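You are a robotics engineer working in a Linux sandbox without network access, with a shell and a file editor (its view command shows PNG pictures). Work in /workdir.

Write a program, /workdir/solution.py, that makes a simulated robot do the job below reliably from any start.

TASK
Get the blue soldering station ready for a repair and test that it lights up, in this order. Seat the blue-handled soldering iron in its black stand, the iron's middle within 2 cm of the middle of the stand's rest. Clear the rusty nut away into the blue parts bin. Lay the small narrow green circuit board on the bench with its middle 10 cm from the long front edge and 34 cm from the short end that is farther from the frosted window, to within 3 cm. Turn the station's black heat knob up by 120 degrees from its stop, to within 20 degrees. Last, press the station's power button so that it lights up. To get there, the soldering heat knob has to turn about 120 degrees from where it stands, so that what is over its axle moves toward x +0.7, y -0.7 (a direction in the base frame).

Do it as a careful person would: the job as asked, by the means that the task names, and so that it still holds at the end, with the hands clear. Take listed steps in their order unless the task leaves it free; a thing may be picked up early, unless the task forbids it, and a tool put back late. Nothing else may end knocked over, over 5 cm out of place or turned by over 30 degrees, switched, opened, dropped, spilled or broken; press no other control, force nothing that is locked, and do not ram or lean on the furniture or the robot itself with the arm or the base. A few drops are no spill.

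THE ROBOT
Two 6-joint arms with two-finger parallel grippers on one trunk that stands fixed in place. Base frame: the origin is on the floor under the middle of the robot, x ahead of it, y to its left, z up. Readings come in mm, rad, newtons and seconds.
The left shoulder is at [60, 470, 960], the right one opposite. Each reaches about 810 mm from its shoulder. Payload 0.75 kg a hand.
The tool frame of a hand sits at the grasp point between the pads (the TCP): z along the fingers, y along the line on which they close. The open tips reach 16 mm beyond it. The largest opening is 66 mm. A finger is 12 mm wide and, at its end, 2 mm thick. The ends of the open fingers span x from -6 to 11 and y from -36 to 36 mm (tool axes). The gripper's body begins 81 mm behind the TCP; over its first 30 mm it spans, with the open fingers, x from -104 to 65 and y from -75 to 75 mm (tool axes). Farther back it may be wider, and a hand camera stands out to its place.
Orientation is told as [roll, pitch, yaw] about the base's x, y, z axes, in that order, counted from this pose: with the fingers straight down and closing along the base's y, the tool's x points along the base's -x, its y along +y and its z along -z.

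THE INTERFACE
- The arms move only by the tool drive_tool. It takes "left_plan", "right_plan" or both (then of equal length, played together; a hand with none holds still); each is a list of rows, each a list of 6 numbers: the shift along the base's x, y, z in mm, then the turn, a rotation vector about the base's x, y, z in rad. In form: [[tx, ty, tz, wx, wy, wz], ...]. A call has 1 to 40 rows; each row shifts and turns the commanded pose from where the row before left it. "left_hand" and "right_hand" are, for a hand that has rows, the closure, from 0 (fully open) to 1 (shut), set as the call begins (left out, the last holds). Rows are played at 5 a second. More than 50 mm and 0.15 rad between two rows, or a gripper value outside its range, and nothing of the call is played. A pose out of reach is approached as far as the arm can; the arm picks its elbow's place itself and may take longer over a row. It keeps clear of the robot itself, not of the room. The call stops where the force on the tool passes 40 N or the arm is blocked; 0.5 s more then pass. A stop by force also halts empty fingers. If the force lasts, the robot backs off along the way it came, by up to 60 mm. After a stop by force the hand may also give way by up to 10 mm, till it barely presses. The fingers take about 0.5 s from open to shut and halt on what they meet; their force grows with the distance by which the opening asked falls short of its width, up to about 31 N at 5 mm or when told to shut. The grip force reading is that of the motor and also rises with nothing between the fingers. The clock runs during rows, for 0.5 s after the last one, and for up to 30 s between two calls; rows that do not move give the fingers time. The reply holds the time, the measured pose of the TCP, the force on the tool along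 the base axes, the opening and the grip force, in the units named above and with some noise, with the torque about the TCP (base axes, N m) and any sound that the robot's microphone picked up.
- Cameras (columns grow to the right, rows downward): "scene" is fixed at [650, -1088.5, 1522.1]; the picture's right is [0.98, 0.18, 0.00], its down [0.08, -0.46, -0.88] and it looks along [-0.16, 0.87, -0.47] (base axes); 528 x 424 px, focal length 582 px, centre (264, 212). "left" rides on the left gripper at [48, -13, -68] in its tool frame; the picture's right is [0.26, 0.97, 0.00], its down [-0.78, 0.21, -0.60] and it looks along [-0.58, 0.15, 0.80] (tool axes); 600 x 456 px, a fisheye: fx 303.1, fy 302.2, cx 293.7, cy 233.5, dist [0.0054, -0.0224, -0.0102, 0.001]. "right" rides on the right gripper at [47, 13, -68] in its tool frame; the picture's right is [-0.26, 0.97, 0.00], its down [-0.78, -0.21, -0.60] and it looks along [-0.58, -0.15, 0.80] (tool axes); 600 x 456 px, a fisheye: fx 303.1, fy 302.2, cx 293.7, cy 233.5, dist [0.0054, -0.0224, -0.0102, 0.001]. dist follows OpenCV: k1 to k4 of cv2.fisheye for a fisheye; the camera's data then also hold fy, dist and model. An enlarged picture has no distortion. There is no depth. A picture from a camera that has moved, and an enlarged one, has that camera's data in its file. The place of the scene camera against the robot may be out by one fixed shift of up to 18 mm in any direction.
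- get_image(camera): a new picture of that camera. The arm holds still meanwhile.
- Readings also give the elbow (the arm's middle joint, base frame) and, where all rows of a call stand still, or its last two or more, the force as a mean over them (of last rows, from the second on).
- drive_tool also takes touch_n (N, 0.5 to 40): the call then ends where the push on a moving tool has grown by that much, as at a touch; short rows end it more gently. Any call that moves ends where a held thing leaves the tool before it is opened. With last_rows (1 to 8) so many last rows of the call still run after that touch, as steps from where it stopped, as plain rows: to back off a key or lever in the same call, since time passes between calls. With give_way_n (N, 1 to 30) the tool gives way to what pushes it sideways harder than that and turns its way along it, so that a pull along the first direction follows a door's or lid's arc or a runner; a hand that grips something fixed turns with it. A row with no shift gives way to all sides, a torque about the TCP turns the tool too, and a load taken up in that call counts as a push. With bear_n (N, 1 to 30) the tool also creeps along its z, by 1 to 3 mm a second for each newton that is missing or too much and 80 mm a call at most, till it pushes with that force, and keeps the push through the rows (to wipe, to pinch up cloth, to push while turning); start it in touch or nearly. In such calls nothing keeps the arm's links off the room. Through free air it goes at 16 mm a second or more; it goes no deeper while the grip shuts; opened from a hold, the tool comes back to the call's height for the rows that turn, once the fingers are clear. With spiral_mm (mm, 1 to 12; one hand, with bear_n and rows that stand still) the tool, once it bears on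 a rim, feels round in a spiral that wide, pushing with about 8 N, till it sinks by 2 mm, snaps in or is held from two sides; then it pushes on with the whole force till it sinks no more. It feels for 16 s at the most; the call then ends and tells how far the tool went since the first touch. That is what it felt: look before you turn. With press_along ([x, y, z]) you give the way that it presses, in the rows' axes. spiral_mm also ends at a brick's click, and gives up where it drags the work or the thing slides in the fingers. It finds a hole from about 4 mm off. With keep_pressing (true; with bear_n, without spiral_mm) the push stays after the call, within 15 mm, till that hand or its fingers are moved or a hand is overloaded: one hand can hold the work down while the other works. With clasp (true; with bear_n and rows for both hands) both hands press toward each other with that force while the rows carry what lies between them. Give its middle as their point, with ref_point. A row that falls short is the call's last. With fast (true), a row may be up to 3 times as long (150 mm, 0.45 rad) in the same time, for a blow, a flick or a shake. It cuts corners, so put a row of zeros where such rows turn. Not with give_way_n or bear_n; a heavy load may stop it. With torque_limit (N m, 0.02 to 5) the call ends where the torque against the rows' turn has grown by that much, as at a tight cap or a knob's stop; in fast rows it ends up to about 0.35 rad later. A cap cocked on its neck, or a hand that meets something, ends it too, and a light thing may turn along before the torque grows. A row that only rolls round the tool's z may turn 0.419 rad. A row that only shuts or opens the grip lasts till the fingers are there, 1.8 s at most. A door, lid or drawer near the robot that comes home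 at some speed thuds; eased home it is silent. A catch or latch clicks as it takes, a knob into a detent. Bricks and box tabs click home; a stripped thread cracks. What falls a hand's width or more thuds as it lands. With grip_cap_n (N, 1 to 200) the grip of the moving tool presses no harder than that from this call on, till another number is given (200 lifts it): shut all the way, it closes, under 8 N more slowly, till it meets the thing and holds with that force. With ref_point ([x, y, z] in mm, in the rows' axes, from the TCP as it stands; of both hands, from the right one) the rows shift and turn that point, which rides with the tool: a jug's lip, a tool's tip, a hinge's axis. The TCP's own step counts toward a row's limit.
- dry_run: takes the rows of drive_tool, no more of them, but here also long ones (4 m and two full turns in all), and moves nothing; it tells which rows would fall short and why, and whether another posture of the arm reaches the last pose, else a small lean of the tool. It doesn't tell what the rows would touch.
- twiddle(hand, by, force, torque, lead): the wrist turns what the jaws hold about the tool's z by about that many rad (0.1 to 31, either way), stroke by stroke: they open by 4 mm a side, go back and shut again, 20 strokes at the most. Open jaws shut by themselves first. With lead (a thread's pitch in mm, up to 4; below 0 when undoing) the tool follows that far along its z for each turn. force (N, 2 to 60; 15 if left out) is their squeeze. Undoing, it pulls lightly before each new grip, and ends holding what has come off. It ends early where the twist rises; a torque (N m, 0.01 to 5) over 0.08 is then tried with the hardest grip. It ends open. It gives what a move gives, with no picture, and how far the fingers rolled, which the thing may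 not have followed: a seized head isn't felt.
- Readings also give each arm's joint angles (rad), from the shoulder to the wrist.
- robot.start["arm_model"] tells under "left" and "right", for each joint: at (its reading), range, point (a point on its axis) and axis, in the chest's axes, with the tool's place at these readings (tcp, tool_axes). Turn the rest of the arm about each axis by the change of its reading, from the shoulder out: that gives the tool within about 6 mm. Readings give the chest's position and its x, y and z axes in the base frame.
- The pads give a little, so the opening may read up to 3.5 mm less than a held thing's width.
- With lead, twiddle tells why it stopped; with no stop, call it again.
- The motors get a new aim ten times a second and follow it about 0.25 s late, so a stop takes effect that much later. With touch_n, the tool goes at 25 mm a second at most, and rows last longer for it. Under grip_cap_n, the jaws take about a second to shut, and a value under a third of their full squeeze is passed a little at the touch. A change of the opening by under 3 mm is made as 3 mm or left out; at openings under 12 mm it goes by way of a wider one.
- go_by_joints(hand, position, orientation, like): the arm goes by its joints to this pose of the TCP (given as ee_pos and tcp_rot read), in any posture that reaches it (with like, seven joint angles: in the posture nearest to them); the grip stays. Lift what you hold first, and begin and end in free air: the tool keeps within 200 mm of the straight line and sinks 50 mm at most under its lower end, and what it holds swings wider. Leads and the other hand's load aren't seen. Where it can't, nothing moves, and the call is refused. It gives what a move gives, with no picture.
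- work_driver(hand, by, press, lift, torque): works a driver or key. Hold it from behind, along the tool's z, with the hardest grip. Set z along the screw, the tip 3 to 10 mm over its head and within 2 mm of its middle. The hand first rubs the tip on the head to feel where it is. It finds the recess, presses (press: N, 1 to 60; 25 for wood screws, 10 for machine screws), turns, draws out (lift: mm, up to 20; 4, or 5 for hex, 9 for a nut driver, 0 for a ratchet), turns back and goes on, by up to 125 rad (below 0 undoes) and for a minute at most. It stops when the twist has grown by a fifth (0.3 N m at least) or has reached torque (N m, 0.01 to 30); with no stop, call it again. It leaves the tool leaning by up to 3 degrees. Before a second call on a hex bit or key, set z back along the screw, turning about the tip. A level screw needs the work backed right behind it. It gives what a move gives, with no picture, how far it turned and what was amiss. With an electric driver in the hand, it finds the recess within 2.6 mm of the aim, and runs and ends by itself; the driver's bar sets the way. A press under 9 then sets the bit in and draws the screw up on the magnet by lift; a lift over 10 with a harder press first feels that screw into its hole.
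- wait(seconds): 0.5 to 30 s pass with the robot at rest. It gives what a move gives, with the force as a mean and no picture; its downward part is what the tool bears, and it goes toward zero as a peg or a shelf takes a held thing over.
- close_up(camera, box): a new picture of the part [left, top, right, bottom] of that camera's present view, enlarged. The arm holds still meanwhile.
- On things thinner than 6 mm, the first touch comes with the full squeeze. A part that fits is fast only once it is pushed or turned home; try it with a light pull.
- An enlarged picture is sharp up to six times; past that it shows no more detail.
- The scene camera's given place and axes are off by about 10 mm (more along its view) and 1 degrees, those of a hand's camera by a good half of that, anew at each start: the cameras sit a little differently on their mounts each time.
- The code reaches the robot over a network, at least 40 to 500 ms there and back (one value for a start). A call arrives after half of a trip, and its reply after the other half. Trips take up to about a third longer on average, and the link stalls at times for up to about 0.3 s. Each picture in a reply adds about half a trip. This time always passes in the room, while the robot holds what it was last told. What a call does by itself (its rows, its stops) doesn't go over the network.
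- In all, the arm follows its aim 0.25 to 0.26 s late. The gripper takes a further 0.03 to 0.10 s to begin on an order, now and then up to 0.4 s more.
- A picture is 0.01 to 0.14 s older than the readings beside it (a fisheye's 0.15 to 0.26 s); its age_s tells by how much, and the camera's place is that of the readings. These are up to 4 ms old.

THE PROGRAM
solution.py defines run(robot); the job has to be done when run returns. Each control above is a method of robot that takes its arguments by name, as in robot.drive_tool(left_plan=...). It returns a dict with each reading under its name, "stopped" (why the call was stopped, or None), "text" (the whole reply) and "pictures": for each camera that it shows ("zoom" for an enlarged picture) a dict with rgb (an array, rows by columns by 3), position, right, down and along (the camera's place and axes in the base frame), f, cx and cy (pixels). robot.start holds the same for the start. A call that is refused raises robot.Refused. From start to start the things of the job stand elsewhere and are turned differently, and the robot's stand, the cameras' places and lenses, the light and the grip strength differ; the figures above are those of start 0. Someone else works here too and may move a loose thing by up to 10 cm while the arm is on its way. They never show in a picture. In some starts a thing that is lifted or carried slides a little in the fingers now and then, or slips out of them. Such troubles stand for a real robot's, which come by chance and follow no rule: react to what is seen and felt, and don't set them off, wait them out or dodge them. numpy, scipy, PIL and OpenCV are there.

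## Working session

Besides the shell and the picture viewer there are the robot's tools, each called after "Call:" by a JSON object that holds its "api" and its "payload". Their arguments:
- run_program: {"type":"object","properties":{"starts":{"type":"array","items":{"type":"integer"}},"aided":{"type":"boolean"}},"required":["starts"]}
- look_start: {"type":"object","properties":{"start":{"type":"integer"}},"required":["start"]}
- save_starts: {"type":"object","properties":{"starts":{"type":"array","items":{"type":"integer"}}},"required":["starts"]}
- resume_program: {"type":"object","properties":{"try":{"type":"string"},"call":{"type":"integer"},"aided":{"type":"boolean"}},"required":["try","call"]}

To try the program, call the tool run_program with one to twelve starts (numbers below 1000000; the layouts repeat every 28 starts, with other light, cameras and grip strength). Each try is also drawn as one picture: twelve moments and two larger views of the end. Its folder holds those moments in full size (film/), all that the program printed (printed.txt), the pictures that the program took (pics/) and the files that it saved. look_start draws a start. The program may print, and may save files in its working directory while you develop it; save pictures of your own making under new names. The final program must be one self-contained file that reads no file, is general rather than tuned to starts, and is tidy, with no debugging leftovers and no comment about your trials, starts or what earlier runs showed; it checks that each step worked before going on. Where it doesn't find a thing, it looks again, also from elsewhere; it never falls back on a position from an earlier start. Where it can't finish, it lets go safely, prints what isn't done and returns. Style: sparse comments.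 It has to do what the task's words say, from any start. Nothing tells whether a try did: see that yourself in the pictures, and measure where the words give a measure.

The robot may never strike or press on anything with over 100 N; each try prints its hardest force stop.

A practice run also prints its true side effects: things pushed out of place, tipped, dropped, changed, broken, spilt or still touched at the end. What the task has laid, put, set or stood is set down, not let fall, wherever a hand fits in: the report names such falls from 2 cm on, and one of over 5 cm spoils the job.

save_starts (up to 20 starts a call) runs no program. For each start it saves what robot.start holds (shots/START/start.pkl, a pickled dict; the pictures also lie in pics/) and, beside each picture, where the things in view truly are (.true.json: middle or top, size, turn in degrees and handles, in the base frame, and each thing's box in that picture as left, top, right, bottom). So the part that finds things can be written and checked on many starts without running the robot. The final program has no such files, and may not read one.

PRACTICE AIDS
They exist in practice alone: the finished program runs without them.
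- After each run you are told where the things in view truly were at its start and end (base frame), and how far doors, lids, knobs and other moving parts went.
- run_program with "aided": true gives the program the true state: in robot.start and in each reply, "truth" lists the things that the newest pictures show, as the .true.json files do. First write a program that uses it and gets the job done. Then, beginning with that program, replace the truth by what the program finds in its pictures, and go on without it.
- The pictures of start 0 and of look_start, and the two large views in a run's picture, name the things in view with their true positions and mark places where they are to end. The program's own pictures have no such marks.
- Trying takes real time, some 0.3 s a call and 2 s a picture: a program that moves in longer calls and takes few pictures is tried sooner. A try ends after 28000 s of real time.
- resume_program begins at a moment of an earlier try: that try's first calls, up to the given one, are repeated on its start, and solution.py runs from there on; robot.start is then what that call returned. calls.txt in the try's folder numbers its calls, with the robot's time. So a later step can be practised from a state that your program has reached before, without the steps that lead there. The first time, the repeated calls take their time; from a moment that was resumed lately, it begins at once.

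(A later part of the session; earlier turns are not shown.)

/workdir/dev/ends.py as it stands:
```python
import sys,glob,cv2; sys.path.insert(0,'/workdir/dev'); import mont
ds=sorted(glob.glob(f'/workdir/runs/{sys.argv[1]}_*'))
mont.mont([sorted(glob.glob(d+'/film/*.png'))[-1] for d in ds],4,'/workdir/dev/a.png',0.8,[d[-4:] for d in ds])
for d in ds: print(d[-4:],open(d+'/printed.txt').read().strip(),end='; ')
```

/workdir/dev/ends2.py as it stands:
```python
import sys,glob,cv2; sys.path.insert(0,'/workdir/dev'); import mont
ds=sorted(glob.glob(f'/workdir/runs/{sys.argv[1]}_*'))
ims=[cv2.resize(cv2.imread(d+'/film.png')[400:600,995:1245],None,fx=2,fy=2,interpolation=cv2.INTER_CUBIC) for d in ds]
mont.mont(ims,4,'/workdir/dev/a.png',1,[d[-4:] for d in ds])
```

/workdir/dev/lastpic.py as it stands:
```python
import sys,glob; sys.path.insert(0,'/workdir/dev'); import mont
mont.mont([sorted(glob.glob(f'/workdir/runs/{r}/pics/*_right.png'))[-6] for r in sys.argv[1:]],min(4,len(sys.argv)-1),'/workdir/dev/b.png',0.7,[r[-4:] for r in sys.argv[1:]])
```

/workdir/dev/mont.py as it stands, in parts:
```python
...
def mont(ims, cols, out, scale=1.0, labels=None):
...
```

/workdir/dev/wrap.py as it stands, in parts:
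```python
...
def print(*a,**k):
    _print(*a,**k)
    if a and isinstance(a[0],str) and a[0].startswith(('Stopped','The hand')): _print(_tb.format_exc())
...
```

Call:
{"api": "run_program", "payload": {"starts": [2072,2073,2074,2075,2076,2077,2078,2079]}}

```text
start 2072: the program ran to its end; ended at 620 s after 260 calls; force stops 0; side effects: none; picture: runs/055_start2072/film.png
truly, at the start (base frame, mm): soldering iron middle [568.0, -285.0, 911.0], turned -44.0 degrees; iron stand top [514.0, -97.0, 931.0], turned -107.0 degrees; rusty nut middle [449.0, -9.0, 906.0], turned 21.0 degrees; salvage bin middle [628.0, 146.0, 962.0], turned 123.0 degrees; green circuit board middle [405.0, -1.0, 903.0], turned 45.0 degrees; test bench top top [1054.0, -389.0, 900.0], turned -45.0 degrees; soldering heat knob middle [706.0, -108.0, 926.0], turned to 0.0 degrees (shut 0.0, open 240.0)
truly, at the end (base frame, mm): soldering iron middle [527.0, -96.0, 936.0], turned -16.0 degrees; iron stand top [520.0, -95.0, 931.0], turned -107.0 degrees; rusty nut middle [657.0, 104.0, 910.0], turned 37.0 degrees; salvage bin middle [628.0, 146.0, 963.0], turned 123.0 degrees; green circuit board middle [611.0, -257.0, 903.0], turned 44.0 degrees; soldering heat knob middle [708.0, -108.0, 926.0], turned to 118.2 degrees (shut 0.0, open 240.0); soldering station power button middle [670.0, -62.0, 926.0], slid to -0.0 (shut 0.0, open 2.0); soldering iron stand middle [548.0, -104.0, 924.0], turned -107.0 degrees
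truly, parts that move: soldering heat knob turns from 0 (shut) to 240 (open) degrees: 0 at the start, 0 to 118.2 on the way, 118.2 at the end; soldering station power button slides from 0 (shut) to 2 (open) mm: -0 at the start, -0 to 0.6 on the way, -0 at the end; left test bench drawer slides from 0 (shut) to 415 (open) mm: 0 at the start, 0 to 0 on the way, 0 at the end

start 2073: the program ran to its end; ended at 649 s after 259 calls; force stops 0; side effects: none; picture: runs/055_start2073/film.png
truly, at the start (base frame, mm): soldering iron middle [603.0, -279.0, 911.0], turned -45.0 degrees; iron stand top [404.0, -146.0, 931.0], turned -8.0 degrees; rusty nut middle [407.0, 53.0, 906.0], turned -155.0 degrees; salvage bin middle [589.0, 168.0, 962.0], turned 128.0 degrees; green circuit board middle [321.0, -13.0, 903.0], turned 45.0 degrees; soldering heat knob middle [671.0, -73.0, 926.0], turned to 0.0 degrees (shut 0.0, open 240.0); soldering station power button middle [632.0, -27.0, 926.0], slid to -0.0 (shut 0.0, open 2.0); soldering iron stand middle [408.0, -117.0, 924.0], turned -8.0 degrees
truly, at the end (base frame, mm): soldering iron middle [401.0, -160.0, 936.0], turned -99.0 degrees; iron stand top [403.0, -147.0, 931.0], turned -8.0 degrees; rusty nut middle [616.0, 134.0, 910.0], turned 154.0 degrees; salvage bin middle [589.0, 167.0, 963.0], turned 128.0 degrees; green circuit board middle [570.0, -223.0, 903.0], turned 15.0 degrees; soldering heat knob middle [672.0, -73.0, 926.0], turned to 118.5 degrees (shut 0.0, open 240.0); soldering station power button middle [633.0, -26.0, 926.0], slid to -0.0 (shut 0.0, open 2.0); soldering iron stand middle [408.0, -117.0, 924.0], turned -8.0 degrees
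truly, parts that move: soldering heat knob turns from 0 (shut) to 240 (open) degrees: 0 at the start, 0 to 118.5 on the way, 118.5 at the end; soldering station power button slides from 0 (shut) to 2 (open) mm: -0 at the start, -0 to 0.6 on the way, -0 at the end; left test bench drawer slides from 0 (shut) to 415 (open) mm: 0 at the start, 0 to 0 on the way, 0 at the end

start 2074: the program ran to its end; ended at 780 s after 341 calls; force stops 6, the hardest at 40 N; side effects: none; picture: runs/055_start2074/film.png
truly, at the start (base frame, mm): soldering iron middle [695.0, -148.0, 911.0], turned -45.0 degrees; iron stand top [418.0, -145.0, 931.0], turned -44.0 degrees; rusty nut middle [491.0, -4.0, 906.0], turned -72.0 degrees; salvage bin middle [598.0, 112.0, 962.0], turned -43.0 degrees; green circuit board middle [363.0, -110.0, 903.0], turned 45.0 degrees; soldering heat knob middle [706.0, -109.0, 926.0], turned to 0.0 degrees (shut 0.0, open 240.0); soldering station power button middle [668.0, -62.0, 926.0], slid to -0.0 (shut 0.0, open 2.0); soldering iron stand middle [439.0, -124.0, 924.0], turned -44.0 degrees
truly, at the end (base frame, mm): soldering iron middle [412.0, -153.0, 940.0], turned -132.0 degrees; iron stand top [418.0, -145.0, 931.0], turned -44.0 degrees; rusty nut middle [634.0, 83.0, 910.0], turned -16.0 degrees; salvage bin middle [598.0, 112.0, 963.0], turned -43.0 degrees; green circuit board middle [606.0, -258.0, 903.0], turned 44.0 degrees; soldering heat knob middle [708.0, -109.0, 926.0], turned to 109.0 degrees (shut 0.0, open 240.0); soldering station power button middle [670.0, -62.0, 926.0], slid to -0.0 (shut 0.0, open 2.0); soldering iron stand middle [439.0, -123.0, 924.0], turned -44.0 degrees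; soldering iron lead middle [514.0, -81.0, 929.0]
truly, parts that move: soldering heat knob turns from 0 (shut) to 240 (open) degrees: 0 at the start, 0 to 109.1 on the way, 109 at the end; soldering station power button slides from 0 (shut) to 2 (open) mm: -0 at the start, -0 to 0.8 on the way, -0 at the end; left test bench drawer slides from 0 (shut) to 415 (open) mm: 0 at the start, 0 to 0 on the way, 0 at the end

start 2075: the program ran to its end; ended at 625 s after 251 calls; force stops 0; side effects: none; picture: runs/055_start2075/film.png
truly, at the start (base frame, mm): soldering iron middle [500.0, -376.0, 911.0], turned -45.0 degrees; iron stand top [354.0, -223.0, 931.0], turned 27.0 degrees; rusty nut middle [322.0, -33.0, 906.0], turned -150.0 degrees; salvage bin middle [535.0, 105.0, 962.0], turned -41.0 degrees; green circuit board middle [252.0, -132.0, 903.0], turned 45.0 degrees; soldering heat knob middle [600.0, -144.0, 926.0], turned to 0.0 degrees (shut 0.0, open 240.0); soldering station power button middle [562.0, -97.0, 926.0], slid to -0.0 (shut 0.0, open 2.0); soldering iron stand middle [340.0, -196.0, 924.0], turned 27.0 degrees; soldering iron lead middle [412.0, -102.0, 904.0]
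truly, at the end (base frame, mm): soldering iron middle [365.0, -231.0, 939.0], turned -58.0 degrees; iron stand top [356.0, -222.0, 931.0], turned 27.0 degrees; rusty nut middle [563.0, 79.0, 910.0], turned -22.0 degrees; salvage bin middle [535.0, 105.0, 963.0], turned -41.0 degrees; green circuit board middle [505.0, -293.0, 903.0], turned 0.0 degrees; soldering heat knob middle [599.0, -144.0, 926.0], turned to 117.8 degrees (shut 0.0, open 240.0); soldering station power button middle [560.0, -97.0, 926.0], slid to -0.0 (shut 0.0, open 2.0); soldering iron stand middle [343.0, -195.0, 924.0], turned 27.0 degrees
truly, parts that move: soldering heat knob turns from 0 (shut) to 240 (open) degrees: 0 at the start, 0 to 117.8 on the way, 117.8 at the end; soldering station power button slides from 0 (shut) to 2 (open) mm: -0 at the start, -0 to 0.8 on the way, -0 at the end

start 2076: the program ran to its end; ended at 483 s after 192 calls; force stops 0; side effects: none; picture: runs/055_start2076/film.png
truly, at the start (base frame, mm): soldering iron middle [620.0, -302.0, 911.0], turned -44.0 degrees; iron stand top [437.0, -192.0, 931.0], turned -31.0 degrees; rusty nut middle [396.0, -40.0, 906.0], turned -173.0 degrees; salvage bin middle [566.0, 113.0, 962.0], turned 135.0 degrees; green circuit board middle [339.0, -93.0, 903.0], turned 45.0 degrees; soldering heat knob middle [635.0, -108.0, 926.0], turned to 0.0 degrees (shut 0.0, open 240.0); soldering station power button middle [597.0, -62.0, 926.0], slid to -0.0 (shut 0.0, open 2.0); soldering iron stand middle [452.0, -166.0, 924.0], turned -31.0 degrees; soldering iron lead middle [459.0, -88.0, 917.0]
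truly, at the end (base frame, mm): soldering iron middle [431.0, -203.0, 936.0], turned -119.0 degrees; iron stand top [437.0, -192.0, 931.0], turned -31.0 degrees; rusty nut middle [594.0, 80.0, 910.0], turned 139.0 degrees; salvage bin middle [566.0, 113.0, 963.0], turned 135.0 degrees; green circuit board middle [537.0, -257.0, 903.0], turned 15.0 degrees; soldering heat knob middle [636.0, -109.0, 926.0], turned to 119.6 degrees (shut 0.0, open 240.0); soldering station power button middle [598.0, -63.0, 926.0], slid to -0.0 (shut 0.0, open 2.0); soldering iron stand middle [452.0, -166.0, 924.0], turned -31.0 degrees
truly, parts that move: soldering heat knob turns from 0 (shut) to 240 (open) degrees: 0 at the start, 0 to 119.6 on the way, 119.6 at the end; soldering station power button slides from 0 (shut) to 2 (open) mm: -0 at the start, -0 to 1.5 on the way, -0 at the end; left test bench drawer slides from 0 (shut) to 415 (open) mm: 0 at the start, 0 to 0 on the way, 0 at the end

start 2077: the program ran to its end; ended at 568 s after 221 calls; force stops 0; side effects: none; picture: runs/055_start2077/film.png
truly, at the start (base frame, mm): soldering iron middle [533.0, -244.0, 911.0], turned -45.0 degrees; iron stand top [394.0, -109.0, 931.0], turned -55.0 degrees; rusty nut middle [449.0, 27.0, 906.0], turned -42.0 degrees; salvage bin middle [566.0, 113.0, 962.0], turned 135.0 degrees; green circuit board middle [317.0, -91.0, 903.0], turned 45.0 degrees; soldering heat knob middle [635.0, -109.0, 926.0], turned to 0.0 degrees (shut 0.0, open 240.0); soldering station power button middle [597.0, -62.0, 926.0], slid to -0.0 (shut 0.0, open 2.0); soldering iron stand middle [419.0, -92.0, 924.0], turned -55.0 degrees; soldering iron lead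 middle [430.0, -53.0, 908.0]
truly, at the end (base frame, mm): soldering iron middle [385.0, -118.0, 937.0], turned -142.0 degrees; iron stand top [394.0, -109.0, 931.0], turned -55.0 degrees; rusty nut middle [601.0, 75.0, 910.0], turned -74.0 degrees; salvage bin middle [566.0, 113.0, 963.0], turned 135.0 degrees; green circuit board middle [536.0, -256.0, 903.0], turned 14.0 degrees; soldering heat knob middle [636.0, -109.0, 926.0], turned to 119.2 degrees (shut 0.0, open 240.0); soldering station power button middle [597.0, -63.0, 926.0], slid to -0.0 (shut 0.0, open 2.0); soldering iron stand middle [418.0, -92.0, 924.0], turned -55.0 degrees
truly, parts that move: soldering heat knob turns from 0 (shut) to 240 (open) degrees: 0 at the start, 0 to 119.2 on the way, 119.2 at the end; soldering station power button slides from 0 (shut) to 2 (open) mm: -0 at the start, -0 to 1.4 on the way, -0 at the end; left test bench drawer slides from 0 (shut) to 415 (open) mm: 0 at the start, 0 to 0 on the way, 0 at the end

start 2078: the program ran to its end; ended at 894 s after 346 calls; force stops 0; side effects: none; picture: runs/055_start2078/film.png
truly, at the start (base frame, mm): soldering iron middle [663.0, -184.0, 911.0], turned -46.0 degrees; iron stand top [349.0, -146.0, 931.0], turned -46.0 degrees; rusty nut middle [354.0, -6.0, 906.0], turned -114.0 degrees; salvage bin middle [566.0, 113.0, 962.0], turned 135.0 degrees; green circuit board middle [442.0, -12.0, 903.0], turned 45.0 degrees; soldering heat knob middle [635.0, -109.0, 926.0], turned to 0.0 degrees (shut 0.0, open 240.0); soldering station power button middle [597.0, -62.0, 926.0], slid to -0.0 (shut 0.0, open 2.0); soldering iron stand middle [370.0, -125.0, 924.0], turned -46.0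 degrees; soldering iron lead middle [553.0, -117.0, 908.0]
truly, at the end (base frame, mm): soldering iron middle [348.0, -142.0, 948.0], turned -129.0 degrees; iron stand top [348.0, -138.0, 931.0], turned -44.0 degrees; rusty nut middle [591.0, 86.0, 910.0], turned -141.0 degrees; salvage bin middle [561.0, 118.0, 963.0], turned 132.0 degrees; green circuit board middle [538.0, -259.0, 903.0], turned 44.0 degrees; soldering heat knob middle [640.0, -129.0, 926.0], turned to 116.5 degrees (shut 0.0, open 240.0); soldering station power button middle [594.0, -91.0, 926.0], slid to -0.0 (shut 0.0, open 2.0); soldering iron stand middle [369.0, -117.0, 924.0], turned -44.0 degrees; soldering iron lead middle [427.0, -84.0, 928.0]
truly, parts that move: soldering heat knob turns from 0 (shut) to 240 (open) degrees: 0 at the start, 0 to 116.5 on the way, 116.5 at the end; soldering station power button slides from 0 (shut) to 2 (open) mm: -0 at the start, -0 to 1.5 on the way, -0 at the end; left test bench drawer slides from 0 (shut) to 415 (open) mm: 0 at the start, 0 to 0 on the way, 0 at the end

start 2079: the program ran to its end; ended at 562 s after 217 calls; force stops 0; side effects: none; picture: runs/055_start2079/film.png
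truly, at the start (base frame, mm): soldering iron middle [490.0, -297.0, 911.0], turned -45.0 degrees; iron stand top [321.0, -200.0, 931.0], turned 54.0 degrees; rusty nut middle [364.0, -45.0, 906.0], turned -112.0 degrees; salvage bin middle [530.0, 78.0, 962.0], turned 135.0 degrees; green circuit board middle [282.0, -46.0, 903.0], turned 45.0 degrees; soldering heat knob middle [600.0, -144.0, 926.0], turned to 0.0 degrees (shut 0.0, open 240.0); soldering station power button middle [562.0, -98.0, 926.0], slid to -0.0 (shut 0.0, open 2.0); soldering iron stand middle [297.0, -182.0, 924.0], turned 54.0 degrees; soldering iron lead middle [455.0, -174.0, 909.0]
truly, at the end (base frame, mm): soldering iron middle [331.0, -209.0, 936.0], turned -38.0 degrees; iron stand top [321.0, -200.0, 931.0], turned 54.0 degrees; rusty nut middle [563.0, 45.0, 910.0], turned -134.0 degrees; salvage bin middle [530.0, 78.0, 963.0], turned 135.0 degrees; green circuit board middle [506.0, -290.0, 903.0], turned 30.0 degrees; soldering heat knob middle [598.0, -144.0, 926.0], turned to 117.2 degrees (shut 0.0, open 240.0); soldering station power button middle [560.0, -97.0, 926.0], slid to -0.0 (shut 0.0, open 2.0); soldering iron stand middle [297.0, -182.0, 924.0], turned 54.0 degrees; soldering iron lead middle [365.0, -115.0, 928.0]
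truly, parts that move: soldering heat knob turns from 0 (shut) to 240 (open) degrees: 0 at the start, 0 to 117.2 on the way, 117.2 at the end; soldering station power button slides from 0 (shut) to 2 (open) mm: -0 at the start, -0 to 1.4 on the way, -0 at the end; left test bench drawer slides from 0 (shut) to 415 (open) mm: 0 at the start, 0 to 0 on the way, 0 at the end
```

```bash
cd /workdir; python3 dev/ends.py 055
```

```text
2072 ; 2073 ; 2074 ; 2075 ; 2076 ; 2077 ; 2078 ; 2079 ; 
```

View /workdir/dev/a.png

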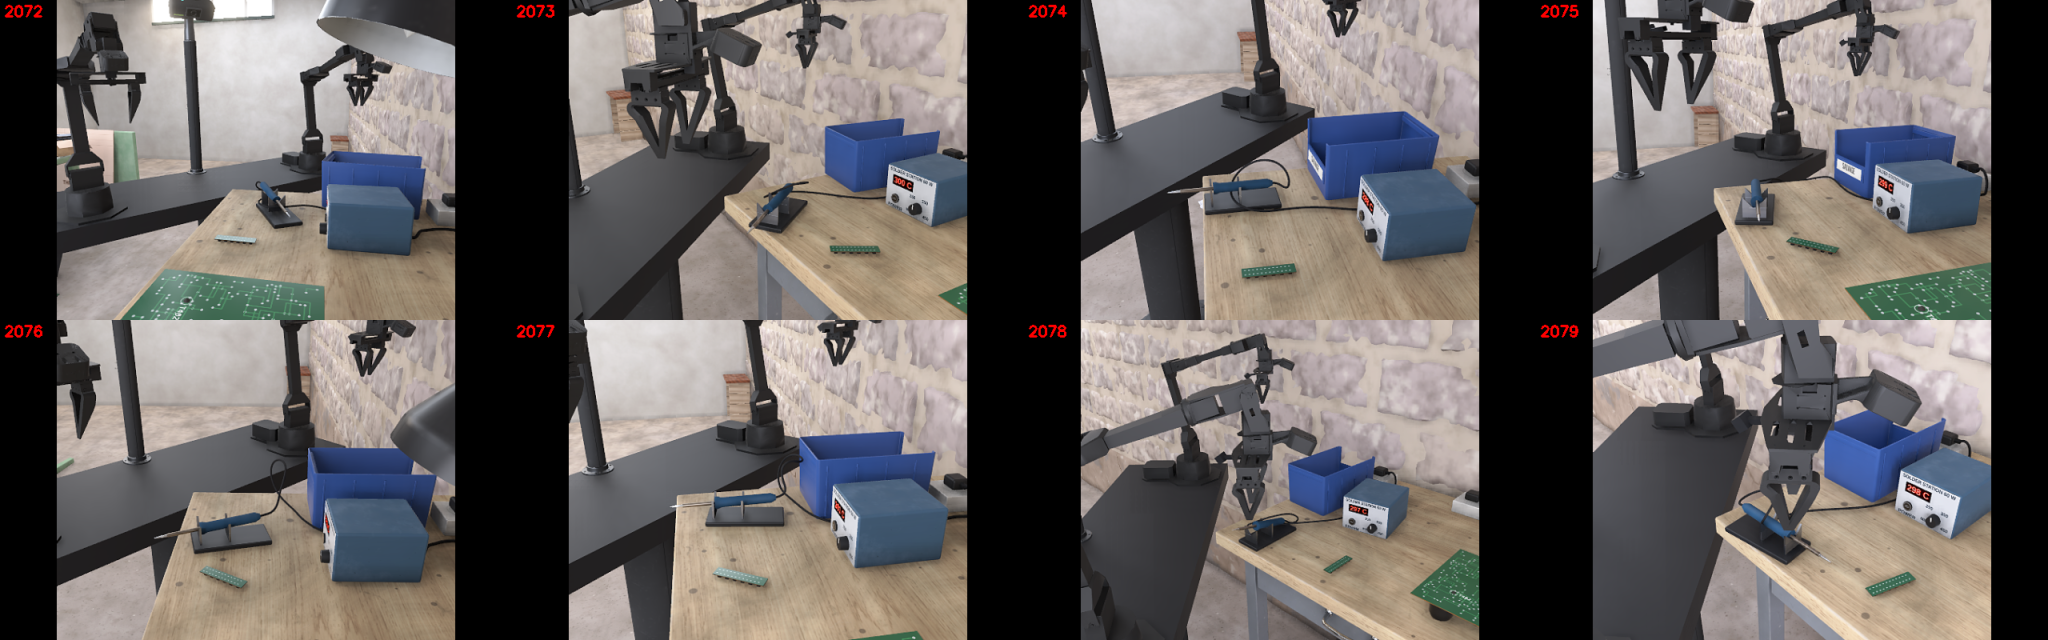

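View /workdir/runs/055_start2078/film.png

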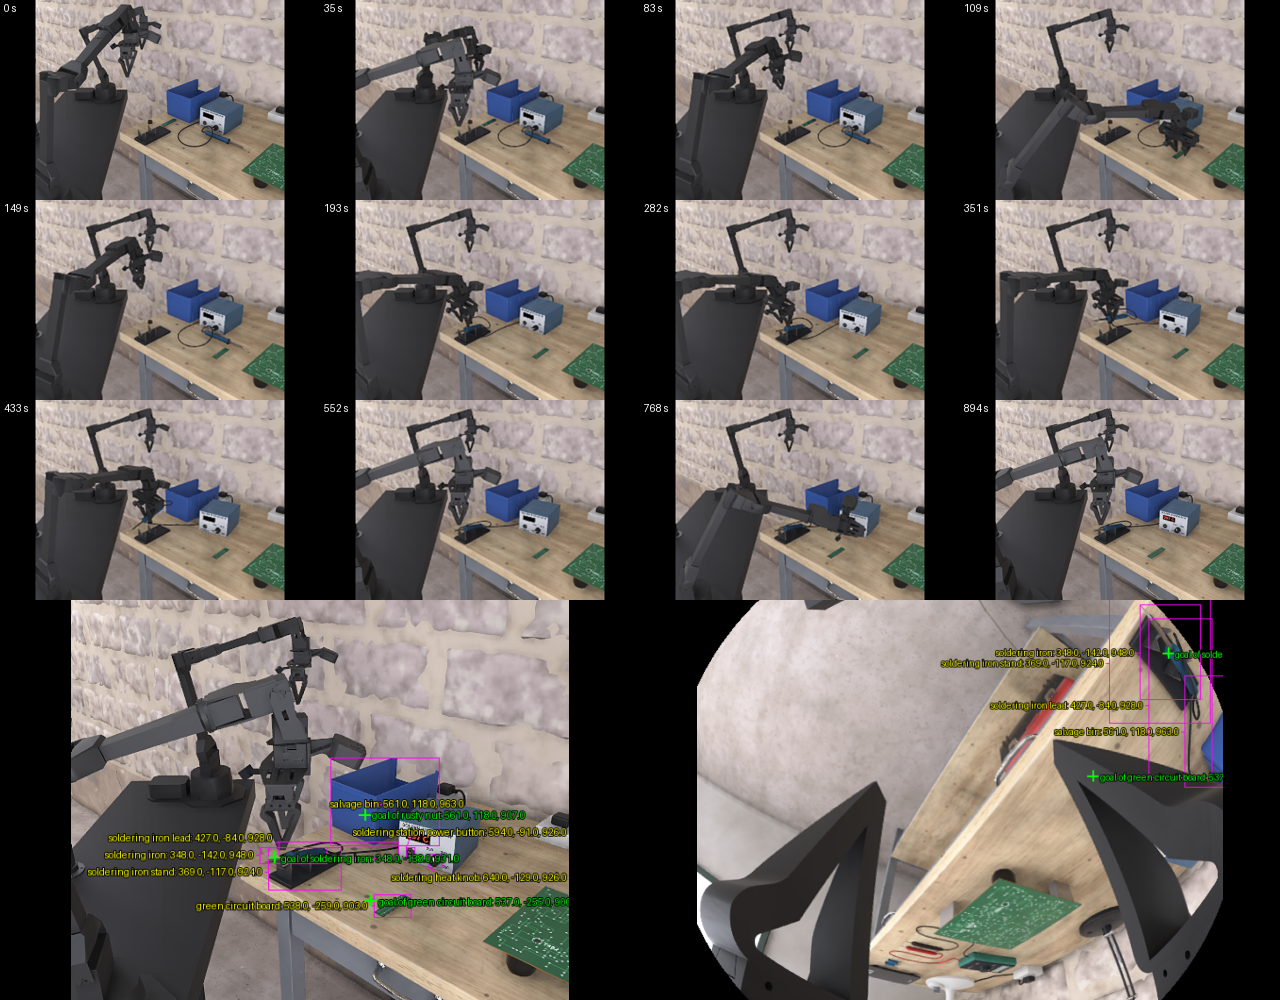

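```bash
cd /workdir && python3 - <<'E'
import sys,glob,re; sys.path.insert(0,'dev'); import mont
d='runs/055_start2078'
calls=[l.split() for l in open(d+'/calls.txt') if l[0].isdigit()]
g=[(int(c[0]),float(c[1])) for c in calls if c[3]=='get_image']
fs=sorted(f for f in glob.glob(d+'/pics/*.png') if '/000' not in f)
print(len(g),len(fs),fs[:3])
sel=[(f,f'{n} {t}') for f,(n,t) in zip(fs,g) if 255<t<365]
print([s[1] for s in sel])
mont.mont([s[0] for s in sel][:24],6,'dev/a.png',0.55,[s[1] for s in sel][:24])
E
python3 dev/lastpic.py 055_start2072
```

```text
99 99 ['runs/055_start2078/pics/003_right.png', 'runs/055_start2078/pics/006_right.png', 'runs/055_start2078/pics/008_right.png']
['100 258.4', '102 262.7', '104 267.8', '113 289.2', '115 294.1', '117 298.2', '119 302.6', '121 309.2', '123 313.9', '126 328.1', '131 342.1', '133 346.5', '135 351.7']
```

View /workdir/dev/a.png

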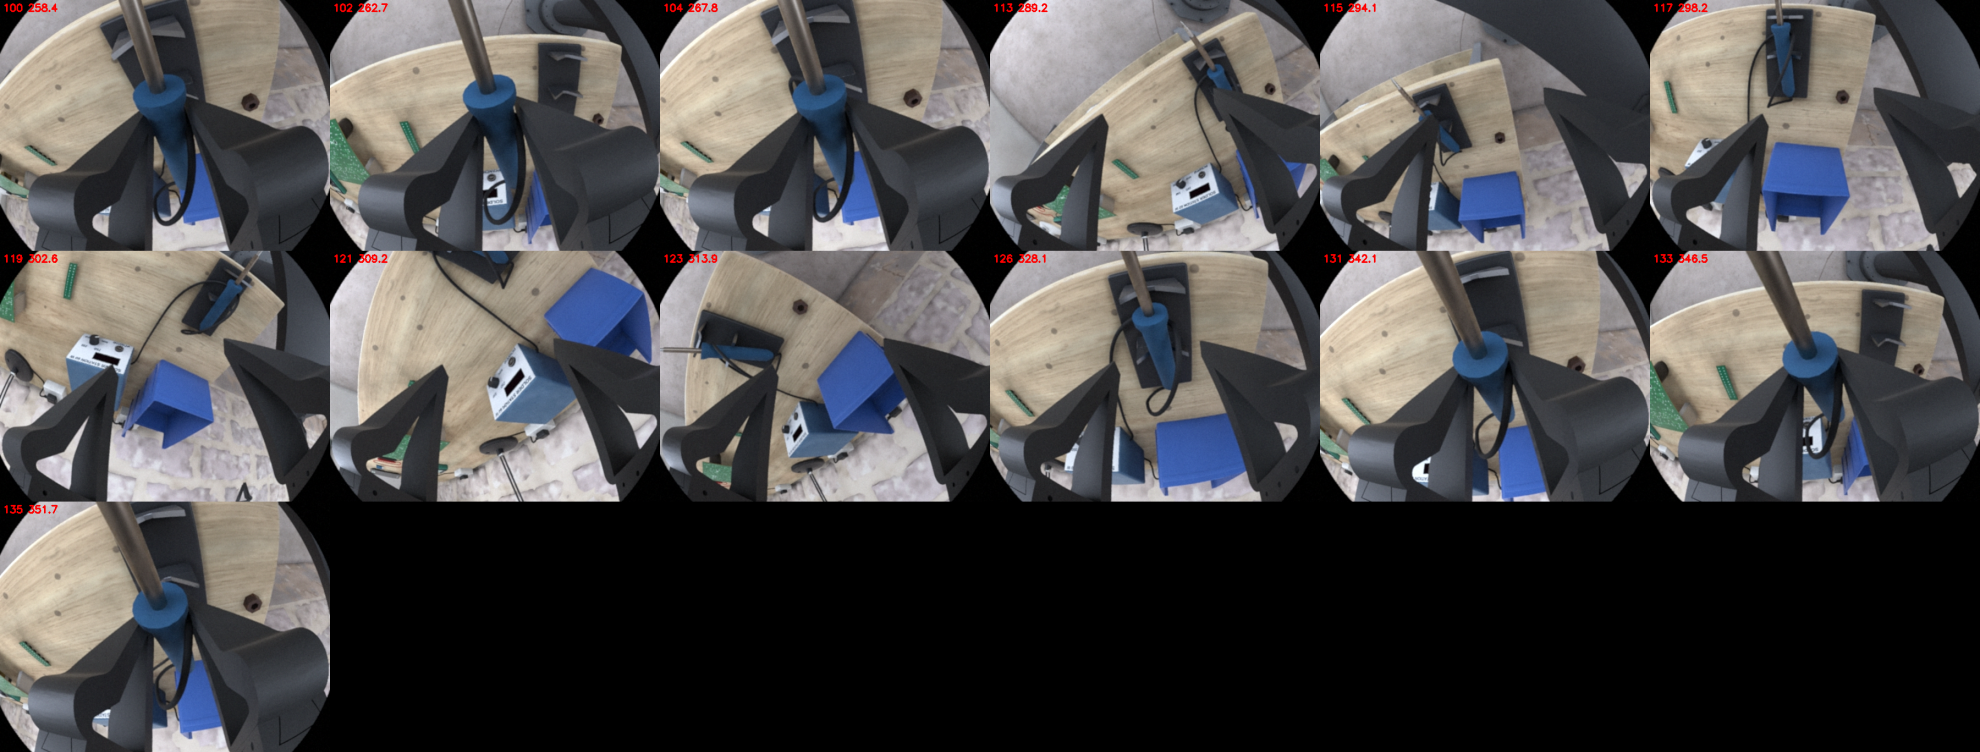

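View /workdir/dev/b.png

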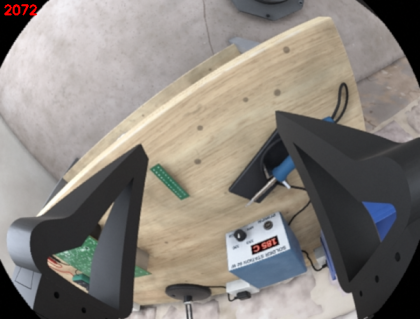

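Call:
{"api": "run_program", "payload": {"starts": [2080,2081,2082,2083,2084,2085,2086,2087]}}

```text
start 2080: the program ran to its end; ended at 634 s after 256 calls; force stops 2, the hardest at 40 N; side effects: none; picture: runs/056_start2080/film.png
truly, at the start (base frame, mm): soldering iron middle [597.0, -289.0, 911.0], turned -45.0 degrees; iron stand top [469.0, -54.0, 931.0], turned 153.0 degrees; rusty nut middle [470.0, 132.0, 906.0], turned -177.0 degrees; salvage bin middle [616.0, 204.0, 962.0], turned 134.0 degrees; green circuit board middle [402.0, 36.0, 903.0], turned 45.0 degrees; soldering heat knob middle [706.0, -38.0, 926.0], turned to 0.0 degrees (shut 0.0, open 240.0); soldering station power button middle [668.0, 9.0, 926.0], slid to -0.0 (shut 0.0, open 2.0)
truly, at the end (base frame, mm): soldering iron middle [464.0, -64.0, 936.0], turned -116.0 degrees; iron stand top [467.0, -57.0, 931.0], turned 154.0 degrees; rusty nut middle [658.0, 169.0, 910.0], turned -74.0 degrees; salvage bin middle [616.0, 204.0, 963.0], turned 134.0 degrees; green circuit board middle [604.0, -193.0, 903.0], turned 30.0 degrees; soldering heat knob middle [700.0, -37.0, 926.0], turned to 114.3 degrees (shut 0.0, open 240.0); soldering station power button middle [663.0, 11.0, 926.0], slid to -0.0 (shut 0.0, open 2.0); soldering iron stand middle [453.0, -84.0, 924.0], turned 154.0 degrees
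truly, parts that move: soldering heat knob turns from 0 (shut) to 240 (open) degrees: 0 at the start, 0 to 114.3 on the way, 114.3 at the end; soldering station power button slides from 0 (shut) to 2 (open) mm: -0 at the start, -0 to 1.4 on the way, -0 at the end; left test bench drawer slides from 0 (shut) to 415 (open) mm: 0 at the start, 0 to 0 on the way, 0 at the end

start 2081: the program ran to its end; ended at 578 s after 246 calls; force stops 0; side effects: none; picture: runs/056_start2081/film.png
truly, at the start (base frame, mm): soldering iron middle [666.0, -244.0, 911.0], turned -45.0 degrees; iron stand top [388.0, -196.0, 931.0], turned -29.0 degrees; rusty nut middle [392.0, -62.0, 906.0], turned 122.0 degrees; salvage bin middle [566.0, 113.0, 962.0], turned 135.0 degrees; green circuit board middle [311.0, -35.0, 903.0], turned 45.0 degrees; soldering heat knob middle [635.0, -109.0, 926.0], turned to 0.0 degrees (shut 0.0, open 240.0); soldering station power button middle [597.0, -62.0, 926.0], slid to -0.0 (shut 0.0, open 2.0); soldering iron stand middle [403.0, -170.0, 924.0], turned -29.0 degrees; soldering iron lead middle [476.0, -95.0, 909.0]
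truly, at the end (base frame, mm): soldering iron middle [382.0, -208.0, 936.0], turned -119.0 degrees; iron stand top [388.0, -197.0, 931.0], turned -29.0 degrees; rusty nut middle [599.0, 84.0, 910.0], turned 168.0 degrees; salvage bin middle [566.0, 113.0, 963.0], turned 135.0 degrees; green circuit board middle [538.0, -257.0, 903.0], turned 59.0 degrees; soldering heat knob middle [636.0, -109.0, 926.0], turned to 118.9 degrees (shut 0.0, open 240.0); soldering station power button middle [597.0, -63.0, 926.0], slid to -0.0 (shut 0.0, open 2.0); soldering iron stand middle [402.0, -171.0, 924.0], turned -29.0 degrees
truly, parts that move: soldering heat knob turns from 0 (shut) to 240 (open) degrees: 0 at the start, 0 to 118.9 on the way, 118.9 at the end; soldering station power button slides from 0 (shut) to 2 (open) mm: -0 at the start, -0 to 1.5 on the way, -0 at the end; left test bench drawer slides from 0 (shut) to 415 (open) mm: 0 at the start, 0 to 0 on the way, 0 at the end

start 2082: the program ran to its end; ended at 608 s after 221 calls; force stops 0; side effects: none; picture: runs/056_start2082/film.png
truly, at the start (base frame, mm): soldering iron middle [622.0, -119.0, 912.0], turned -45.0 degrees; iron stand top [449.0, -104.0, 931.0], turned 122.0 degrees; rusty nut middle [377.0, -2.0, 906.0], turned 33.0 degrees; salvage bin middle [550.0, 146.0, 962.0], turned -51.0 degrees; green circuit board middle [335.0, 7.0, 903.0], turned 45.0 degrees; soldering heat knob middle [635.0, -109.0, 926.0], turned to -0.0 degrees (shut 0.0, open 240.0); soldering station power button middle [597.0, -62.0, 926.0], slid to -0.0 (shut 0.0, open 2.0); soldering iron stand middle [424.0, -120.0, 924.0], turned 122.0 degrees; soldering iron lead middle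 [519.0, 44.0, 959.0]
truly, at the end (base frame, mm): soldering iron middle [439.0, -112.0, 936.0], turned -148.0 degrees; iron stand top [445.0, -107.0, 931.0], turned 121.0 degrees; rusty nut middle [592.0, 119.0, 910.0], turned 41.0 degrees; salvage bin middle [550.0, 146.0, 963.0], turned -51.0 degrees; green circuit board middle [538.0, -259.0, 903.0], turned 14.0 degrees; soldering heat knob middle [636.0, -109.0, 926.0], turned to 116.6 degrees (shut 0.0, open 240.0); soldering station power button middle [597.0, -62.0, 926.0], slid to -0.0 (shut 0.0, open 2.0); soldering iron stand middle [419.0, -123.0, 924.0], turned 121.0 degrees
truly, parts that move: soldering heat knob turns from 0 (shut) to 240 (open) degrees: -0 at the start, -0 to 116.6 on the way, 116.6 at the end; soldering station power button slides from 0 (shut) to 2 (open) mm: -0 at the start, -0 to 1 on the way, -0 at the end; left test bench drawer slides from 0 (shut) to 415 (open) mm: 0 at the start, 0 to 0 on the way, 0 at the end

start 2083: the program ran to its end; ended at 641 s after 286 calls; force stops 1, the hardest at 40 N; side effects: none; picture: runs/056_start2083/film.png
truly, at the start (base frame, mm): soldering iron middle [589.0, -178.0, 911.0], turned -45.0 degrees; iron stand top [507.0, -32.0, 931.0], turned 132.0 degrees; rusty nut middle [392.0, 37.0, 906.0], turned -133.0 degrees; salvage bin middle [592.0, 175.0, 962.0], turned 136.0 degrees; green circuit board middle [346.0, -73.0, 903.0], turned 45.0 degrees; test bench top top [1018.0, -354.0, 900.0], turned -45.0 degrees; soldering heat knob middle [671.0, -73.0, 926.0], turned to 0.0 degrees (shut 0.0, open 240.0); soldering station power button middle [632.0, -27.0, 926.0], slid to -0.0 (shut 0.0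, open 2.0)
truly, at the end (base frame, mm): soldering iron middle [474.0, -58.0, 939.0], turned -142.0 degrees; iron stand top [479.0, -52.0, 931.0], turned 124.0 degrees; rusty nut middle [625.0, 138.0, 910.0], turned -143.0 degrees; salvage bin middle [591.0, 173.0, 963.0], turned 136.0 degrees; green circuit board middle [568.0, -226.0, 903.0], turned 15.0 degrees; soldering heat knob middle [669.0, -74.0, 926.0], turned to 116.6 degrees (shut 0.0, open 240.0); soldering station power button middle [631.0, -28.0, 926.0], slid to -0.0 (shut 0.0, open 2.0); soldering iron stand middle [454.0, -69.0, 924.0], turned 124.0 degrees
truly, parts that move: soldering heat knob turns from 0 (shut) to 240 (open) degrees: 0 at the start, 0 to 116.6 on the way, 116.6 at the end; soldering station power button slides from 0 (shut) to 2 (open) mm: -0 at the start, -0 to 0.7 on the way, -0 at the end; left test bench drawer slides from 0 (shut) to 415 (open) mm: 0 at the start, 0 to 0 on the way, 0 at the end

start 2084: the program ran to its end; ended at 635 s after 284 calls; force stops 1, the hardest at 40 N; side effects: none; picture: runs/056_start2084/film.png
truly, at the start (base frame, mm): soldering iron middle [626.0, -374.0, 911.0], turned -44.0 degrees; iron stand top [529.0, -154.0, 931.0], turned -39.0 degrees; rusty nut middle [422.0, -21.0, 906.0], turned 1.0 degrees; salvage bin middle [607.0, 135.0, 962.0], turned 142.0 degrees; green circuit board middle [361.0, -60.0, 903.0], turned 45.0 degrees; test bench top top [1054.0, -389.0, 900.0], turned -45.0 degrees; soldering heat knob middle [706.0, -108.0, 926.0], turned to 0.0 degrees (shut 0.0, open 240.0); soldering station power button middle [668.0, -62.0, 926.0], slid to -0.0 (shut 0.0, open 2.0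)
truly, at the end (base frame, mm): soldering iron middle [535.0, -157.0, 944.0], turned -121.0 degrees; iron stand top [528.0, -160.0, 931.0], turned -38.0 degrees; rusty nut middle [643.0, 109.0, 910.0], turned -38.0 degrees; salvage bin middle [607.0, 135.0, 963.0], turned 142.0 degrees; green circuit board middle [610.0, -258.0, 903.0], turned 14.0 degrees; test bench top top [1054.0, -389.0, 900.0], turned -45.0 degrees; soldering heat knob middle [708.0, -110.0, 926.0], turned to 117.5 degrees (shut 0.0, open 240.0); soldering iron stand middle [547.0, -137.0, 924.0], turned -38.0 degrees
truly, parts that move: soldering heat knob turns from 0 (shut) to 240 (open) degrees: 0 at the start, 0 to 117.5 on the way, 117.5 at the end; soldering station power button slides from 0 (shut) to 2 (open) mm: -0 at the start, -0 to 1.2 on the way, -0 at the end; left test bench drawer slides from 0 (shut) to 415 (open) mm: 0 at the start, 0 to 0 on the way, 0 at the end

start 2085: the program ran to its end; ended at 616 s after 240 calls; force stops 0; side effects: none; picture: runs/056_start2085/film.png
truly, at the start (base frame, mm): soldering iron middle [585.0, -314.0, 911.0], turned -45.0 degrees; iron stand top [513.0, -73.0, 931.0], turned 11.0 degrees; rusty nut middle [299.0, -26.0, 906.0], turned 44.0 degrees; salvage bin middle [601.0, 148.0, 962.0], turned 135.0 degrees; green circuit board middle [407.0, 16.0, 903.0], turned 45.0 degrees; soldering heat knob middle [671.0, -73.0, 926.0], turned to 0.0 degrees (shut 0.0, open 240.0); soldering station power button middle [632.0, -27.0, 926.0], slid to -0.0 (shut 0.0, open 2.0)
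truly, at the end (base frame, mm): soldering iron middle [521.0, -80.0, 941.0], turned -70.0 degrees; iron stand top [514.0, -72.0, 931.0], turned 11.0 degrees; rusty nut middle [630.0, 120.0, 910.0], turned 13.0 degrees; salvage bin middle [601.0, 148.0, 963.0], turned 135.0 degrees; green circuit board middle [572.0, -222.0, 903.0], turned -15.0 degrees; soldering heat knob middle [671.0, -73.0, 926.0], turned to 115.7 degrees (shut 0.0, open 240.0); soldering station power button middle [633.0, -27.0, 926.0], slid to -0.0 (shut 0.0, open 2.0)
truly, parts that move: soldering heat knob turns from 0 (shut) to 240 (open) degrees: 0 at the start, 0 to 115.7 on the way, 115.7 at the end; soldering station power button slides from 0 (shut) to 2 (open) mm: -0 at the start, -0 to 0.7 on the way, -0 at the end; left test bench drawer slides from 0 (shut) to 415 (open) mm: 0 at the start, 0 to 0 on the way, 0 at the end

start 2086: the program ran to its end; ended at 527 s after 218 calls; force stops 0; side effects: none; picture: runs/056_start2086/film.png
truly, at the start (base frame, mm): soldering iron middle [563.0, -388.0, 911.0], turned -45.0 degrees; iron stand top [416.0, -136.0, 931.0], turned -60.0 degrees; rusty nut middle [395.0, -45.0, 906.0], turned 89.0 degrees; salvage bin middle [539.0, 126.0, 962.0], turned -37.0 degrees; green circuit board middle [327.0, -14.0, 903.0], turned 45.0 degrees; soldering heat knob middle [635.0, -109.0, 926.0], turned to 0.0 degrees (shut 0.0, open 240.0); soldering station power button middle [597.0, -62.0, 926.0], slid to -0.0 (shut 0.0, open 2.0); soldering iron stand middle [442.0, -121.0, 924.0], turned -60.0 degrees; soldering iron lead middle [470.0, -164.0, 904.0]
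truly, at the end (base frame, mm): soldering iron middle [407.0, -142.0, 936.0], turned -149.0 degrees; iron stand top [416.0, -136.0, 931.0], turned -60.0 degrees; rusty nut middle [572.0, 98.0, 910.0], turned 110.0 degrees; salvage bin middle [539.0, 126.0, 963.0], turned -37.0 degrees; green circuit board middle [536.0, -257.0, 903.0], turned 15.0 degrees; soldering heat knob middle [635.0, -109.0, 926.0], turned to 116.3 degrees (shut 0.0, open 240.0); soldering station power button middle [597.0, -62.0, 926.0], slid to -0.0 (shut 0.0, open 2.0); soldering iron stand middle [442.0, -121.0, 924.0], turned -60.0 degrees; soldering iron lead middle [481.0, -81.0, 922.0]
truly, parts that move: soldering heat knob turns from 0 (shut) to 240 (open) degrees: 0 at the start, 0 to 116.3 on the way, 116.3 at the end; soldering station power button slides from 0 (shut) to 2 (open) mm: -0 at the start, -0 to 1.5 on the way, -0 at the end; left test bench drawer slides from 0 (shut) to 415 (open) mm: 0 at the start, 0 to 0 on the way, 0 at the end

start 2087: the program ran to its end; ended at 585 s after 222 calls; force stops 0; side effects: none; picture: runs/056_start2087/film.png
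truly, at the start (base frame, mm): soldering iron middle [507.0, -388.0, 911.0], turned -45.0 degrees; iron stand top [401.0, -183.0, 931.0], turned -132.0 degrees; rusty nut middle [409.0, -100.0, 906.0], turned 125.0 degrees; salvage bin middle [566.0, 42.0, 962.0], turned 135.0 degrees; green circuit board middle [359.0, -98.0, 903.0], turned 45.0 degrees; soldering heat knob middle [635.0, -179.0, 926.0], turned to 0.0 degrees (shut 0.0, open 240.0); soldering station power button middle [597.0, -133.0, 926.0], slid to -0.0 (shut 0.0, open 2.0); soldering iron stand middle [424.0, -203.0, 924.0], turned -132.0 degrees; soldering iron lead middle [427.0, -207.0, 907.0]
truly, at the end (base frame, mm): soldering iron middle [412.0, -188.0, 936.0], turned -40.0 degrees; iron stand top [405.0, -184.0, 931.0], turned -133.0 degrees; rusty nut middle [600.0, 13.0, 910.0], turned 135.0 degrees; salvage bin middle [566.0, 42.0, 963.0], turned 135.0 degrees; green circuit board middle [537.0, -327.0, 903.0], turned 29.0 degrees; soldering heat knob middle [635.0, -179.0, 926.0], turned to 115.7 degrees (shut 0.0, open 240.0); soldering station power button middle [597.0, -133.0, 926.0], slid to -0.0 (shut 0.0, open 2.0); soldering iron stand middle [427.0, -204.0, 924.0], turned -133.0 degrees; soldering iron lead middle [408.0, -163.0, 920.0]
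truly, parts that move: soldering heat knob turns from 0 (shut) to 240 (open) degrees: 0 at the start, 0 to 115.7 on the way, 115.7 at the end; soldering station power button slides from 0 (shut) to 2 (open) mm: -0 at the start, -0 to 1.2 on the way, -0 at the end
```

```bash
cd /workdir; cmp solution.py dev/final_054.py && echo "solution.py = tested file"; for d in runs/05[456]_*; do cmp -s solution.py $d/solution.py || echo "differs $d"; done; python3 dev/ends.py 056 || python3 dev/ends2.py 056; echo; python3 - <<'E'
import numpy as np
# start: iron end, rest end, board end, knob at the start
D={2072:((527,-96,936),(520,-95,931),(611,-257),(706,-108)),2073:((401,-160,936),(403,-147,931),(570,-223),(671,-73)),
2074:((412,-153,940),(418,-145,931),(606,-258),(706,-109)),2075:((365,-231,939),(356,-222,931),(505,-293),(600,-144)),
2076:((431,-203,936),(437,-192,931),(537,-257),(635,-108)),2077:((385,-118,937),(394,-109,931),(536,-256),(635,-109)),
2078:((348,-142,948),(348,-138,931),(538,-259),(635,-109)),2079:((331,-209,936),(321,-200,931),(506,-290),(600,-144)),
2080:((464,-64,936),(467,-57,931),(604,-193),(706,-38)),2081:((382,-208,936),(388,-197,931),(538,-257),(635,-109)),
2082:((439,-112,936),(445,-107,931),(538,-259),(635,-109)),2083:((474,-58,939),(479,-52,931),(568,-226),(671,-73)),
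2084:((535,-157,944),(528,-160,931),(610,-258),(706,-108)),2085:((521,-80,941),(514,-72,931),(572,-222),(671,-73)),
2086:((407,-142,936),(416,-136,931),(536,-257),(635,-109)),2087:((412,-188,936),(405,-184,931),(537,-327),(635,-179))}
for k,(i,s,b,kn) in D.items(): print(k,'iron %.1f'%np.linalg.norm(np.subtract(i,s)),'board %.1f'%np.linalg.norm(np.subtract(b,np.add(kn,(-98,-146)))))
E
```

```text
solution.py = tested file
2080 ; 2081 ; 2082 ; 2083 ; 2084 ; 2085 ; 2086 ; 2087 ; 
2072 iron 8.7 board 4.2
2073 iron 14.1 board 5.0
2074 iron 13.5 board 3.6
2075 iron 15.0 board 4.2
2076 iron 13.5 board 3.0
2077 iron 14.1 board 1.4
2078 iron 17.5 board 4.1
2079 iron 14.4 board 4.0
2080 iron 9.1 board 9.8
2081 iron 13.5 board 2.2
2082 iron 9.3 board 4.1
2083 iron 11.2 board 8.6
2084 iron 15.1 board 4.5
2085 iron 14.6 board 3.2
2086 iron 11.9 board 2.2
2087 iron 9.5 board 2.0
```

View /workdir/dev/a.png

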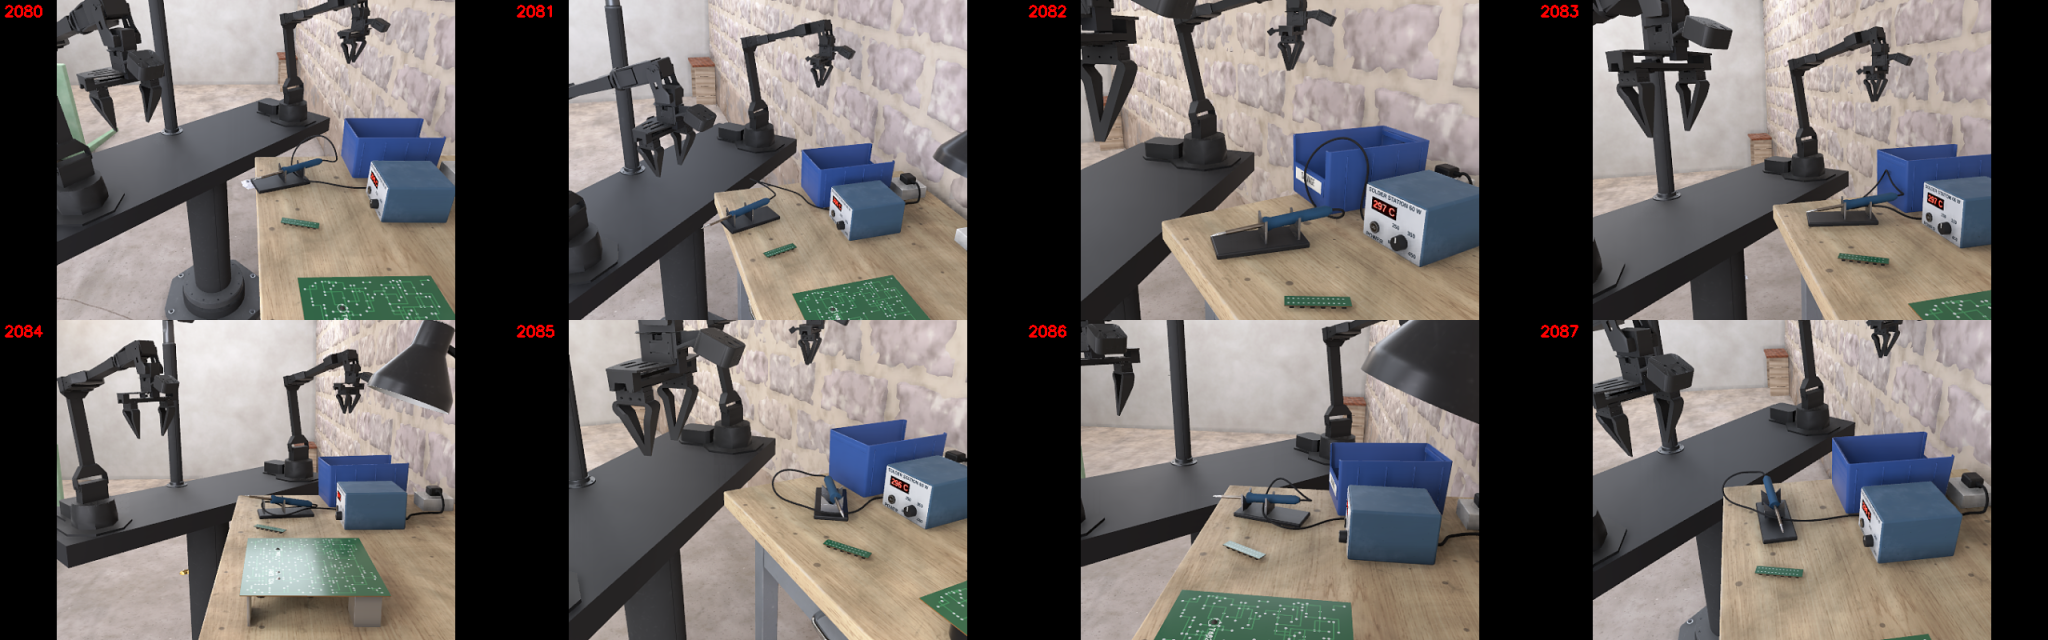

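```bash
cd /workdir && python3 dev/lastpic.py 056_start2084 056_start2086; cat runs/05[456]_*/calls.txt | awk '{$1="";$2="";$3=""; print}' | sort | uniq -c | sort -rn | head; cat runs/05[456]_*/printed.txt | wc -c
```

```text
   4804    drive_tool
   2064    get_image
     56    wait
     56    go_by_joints
0
```

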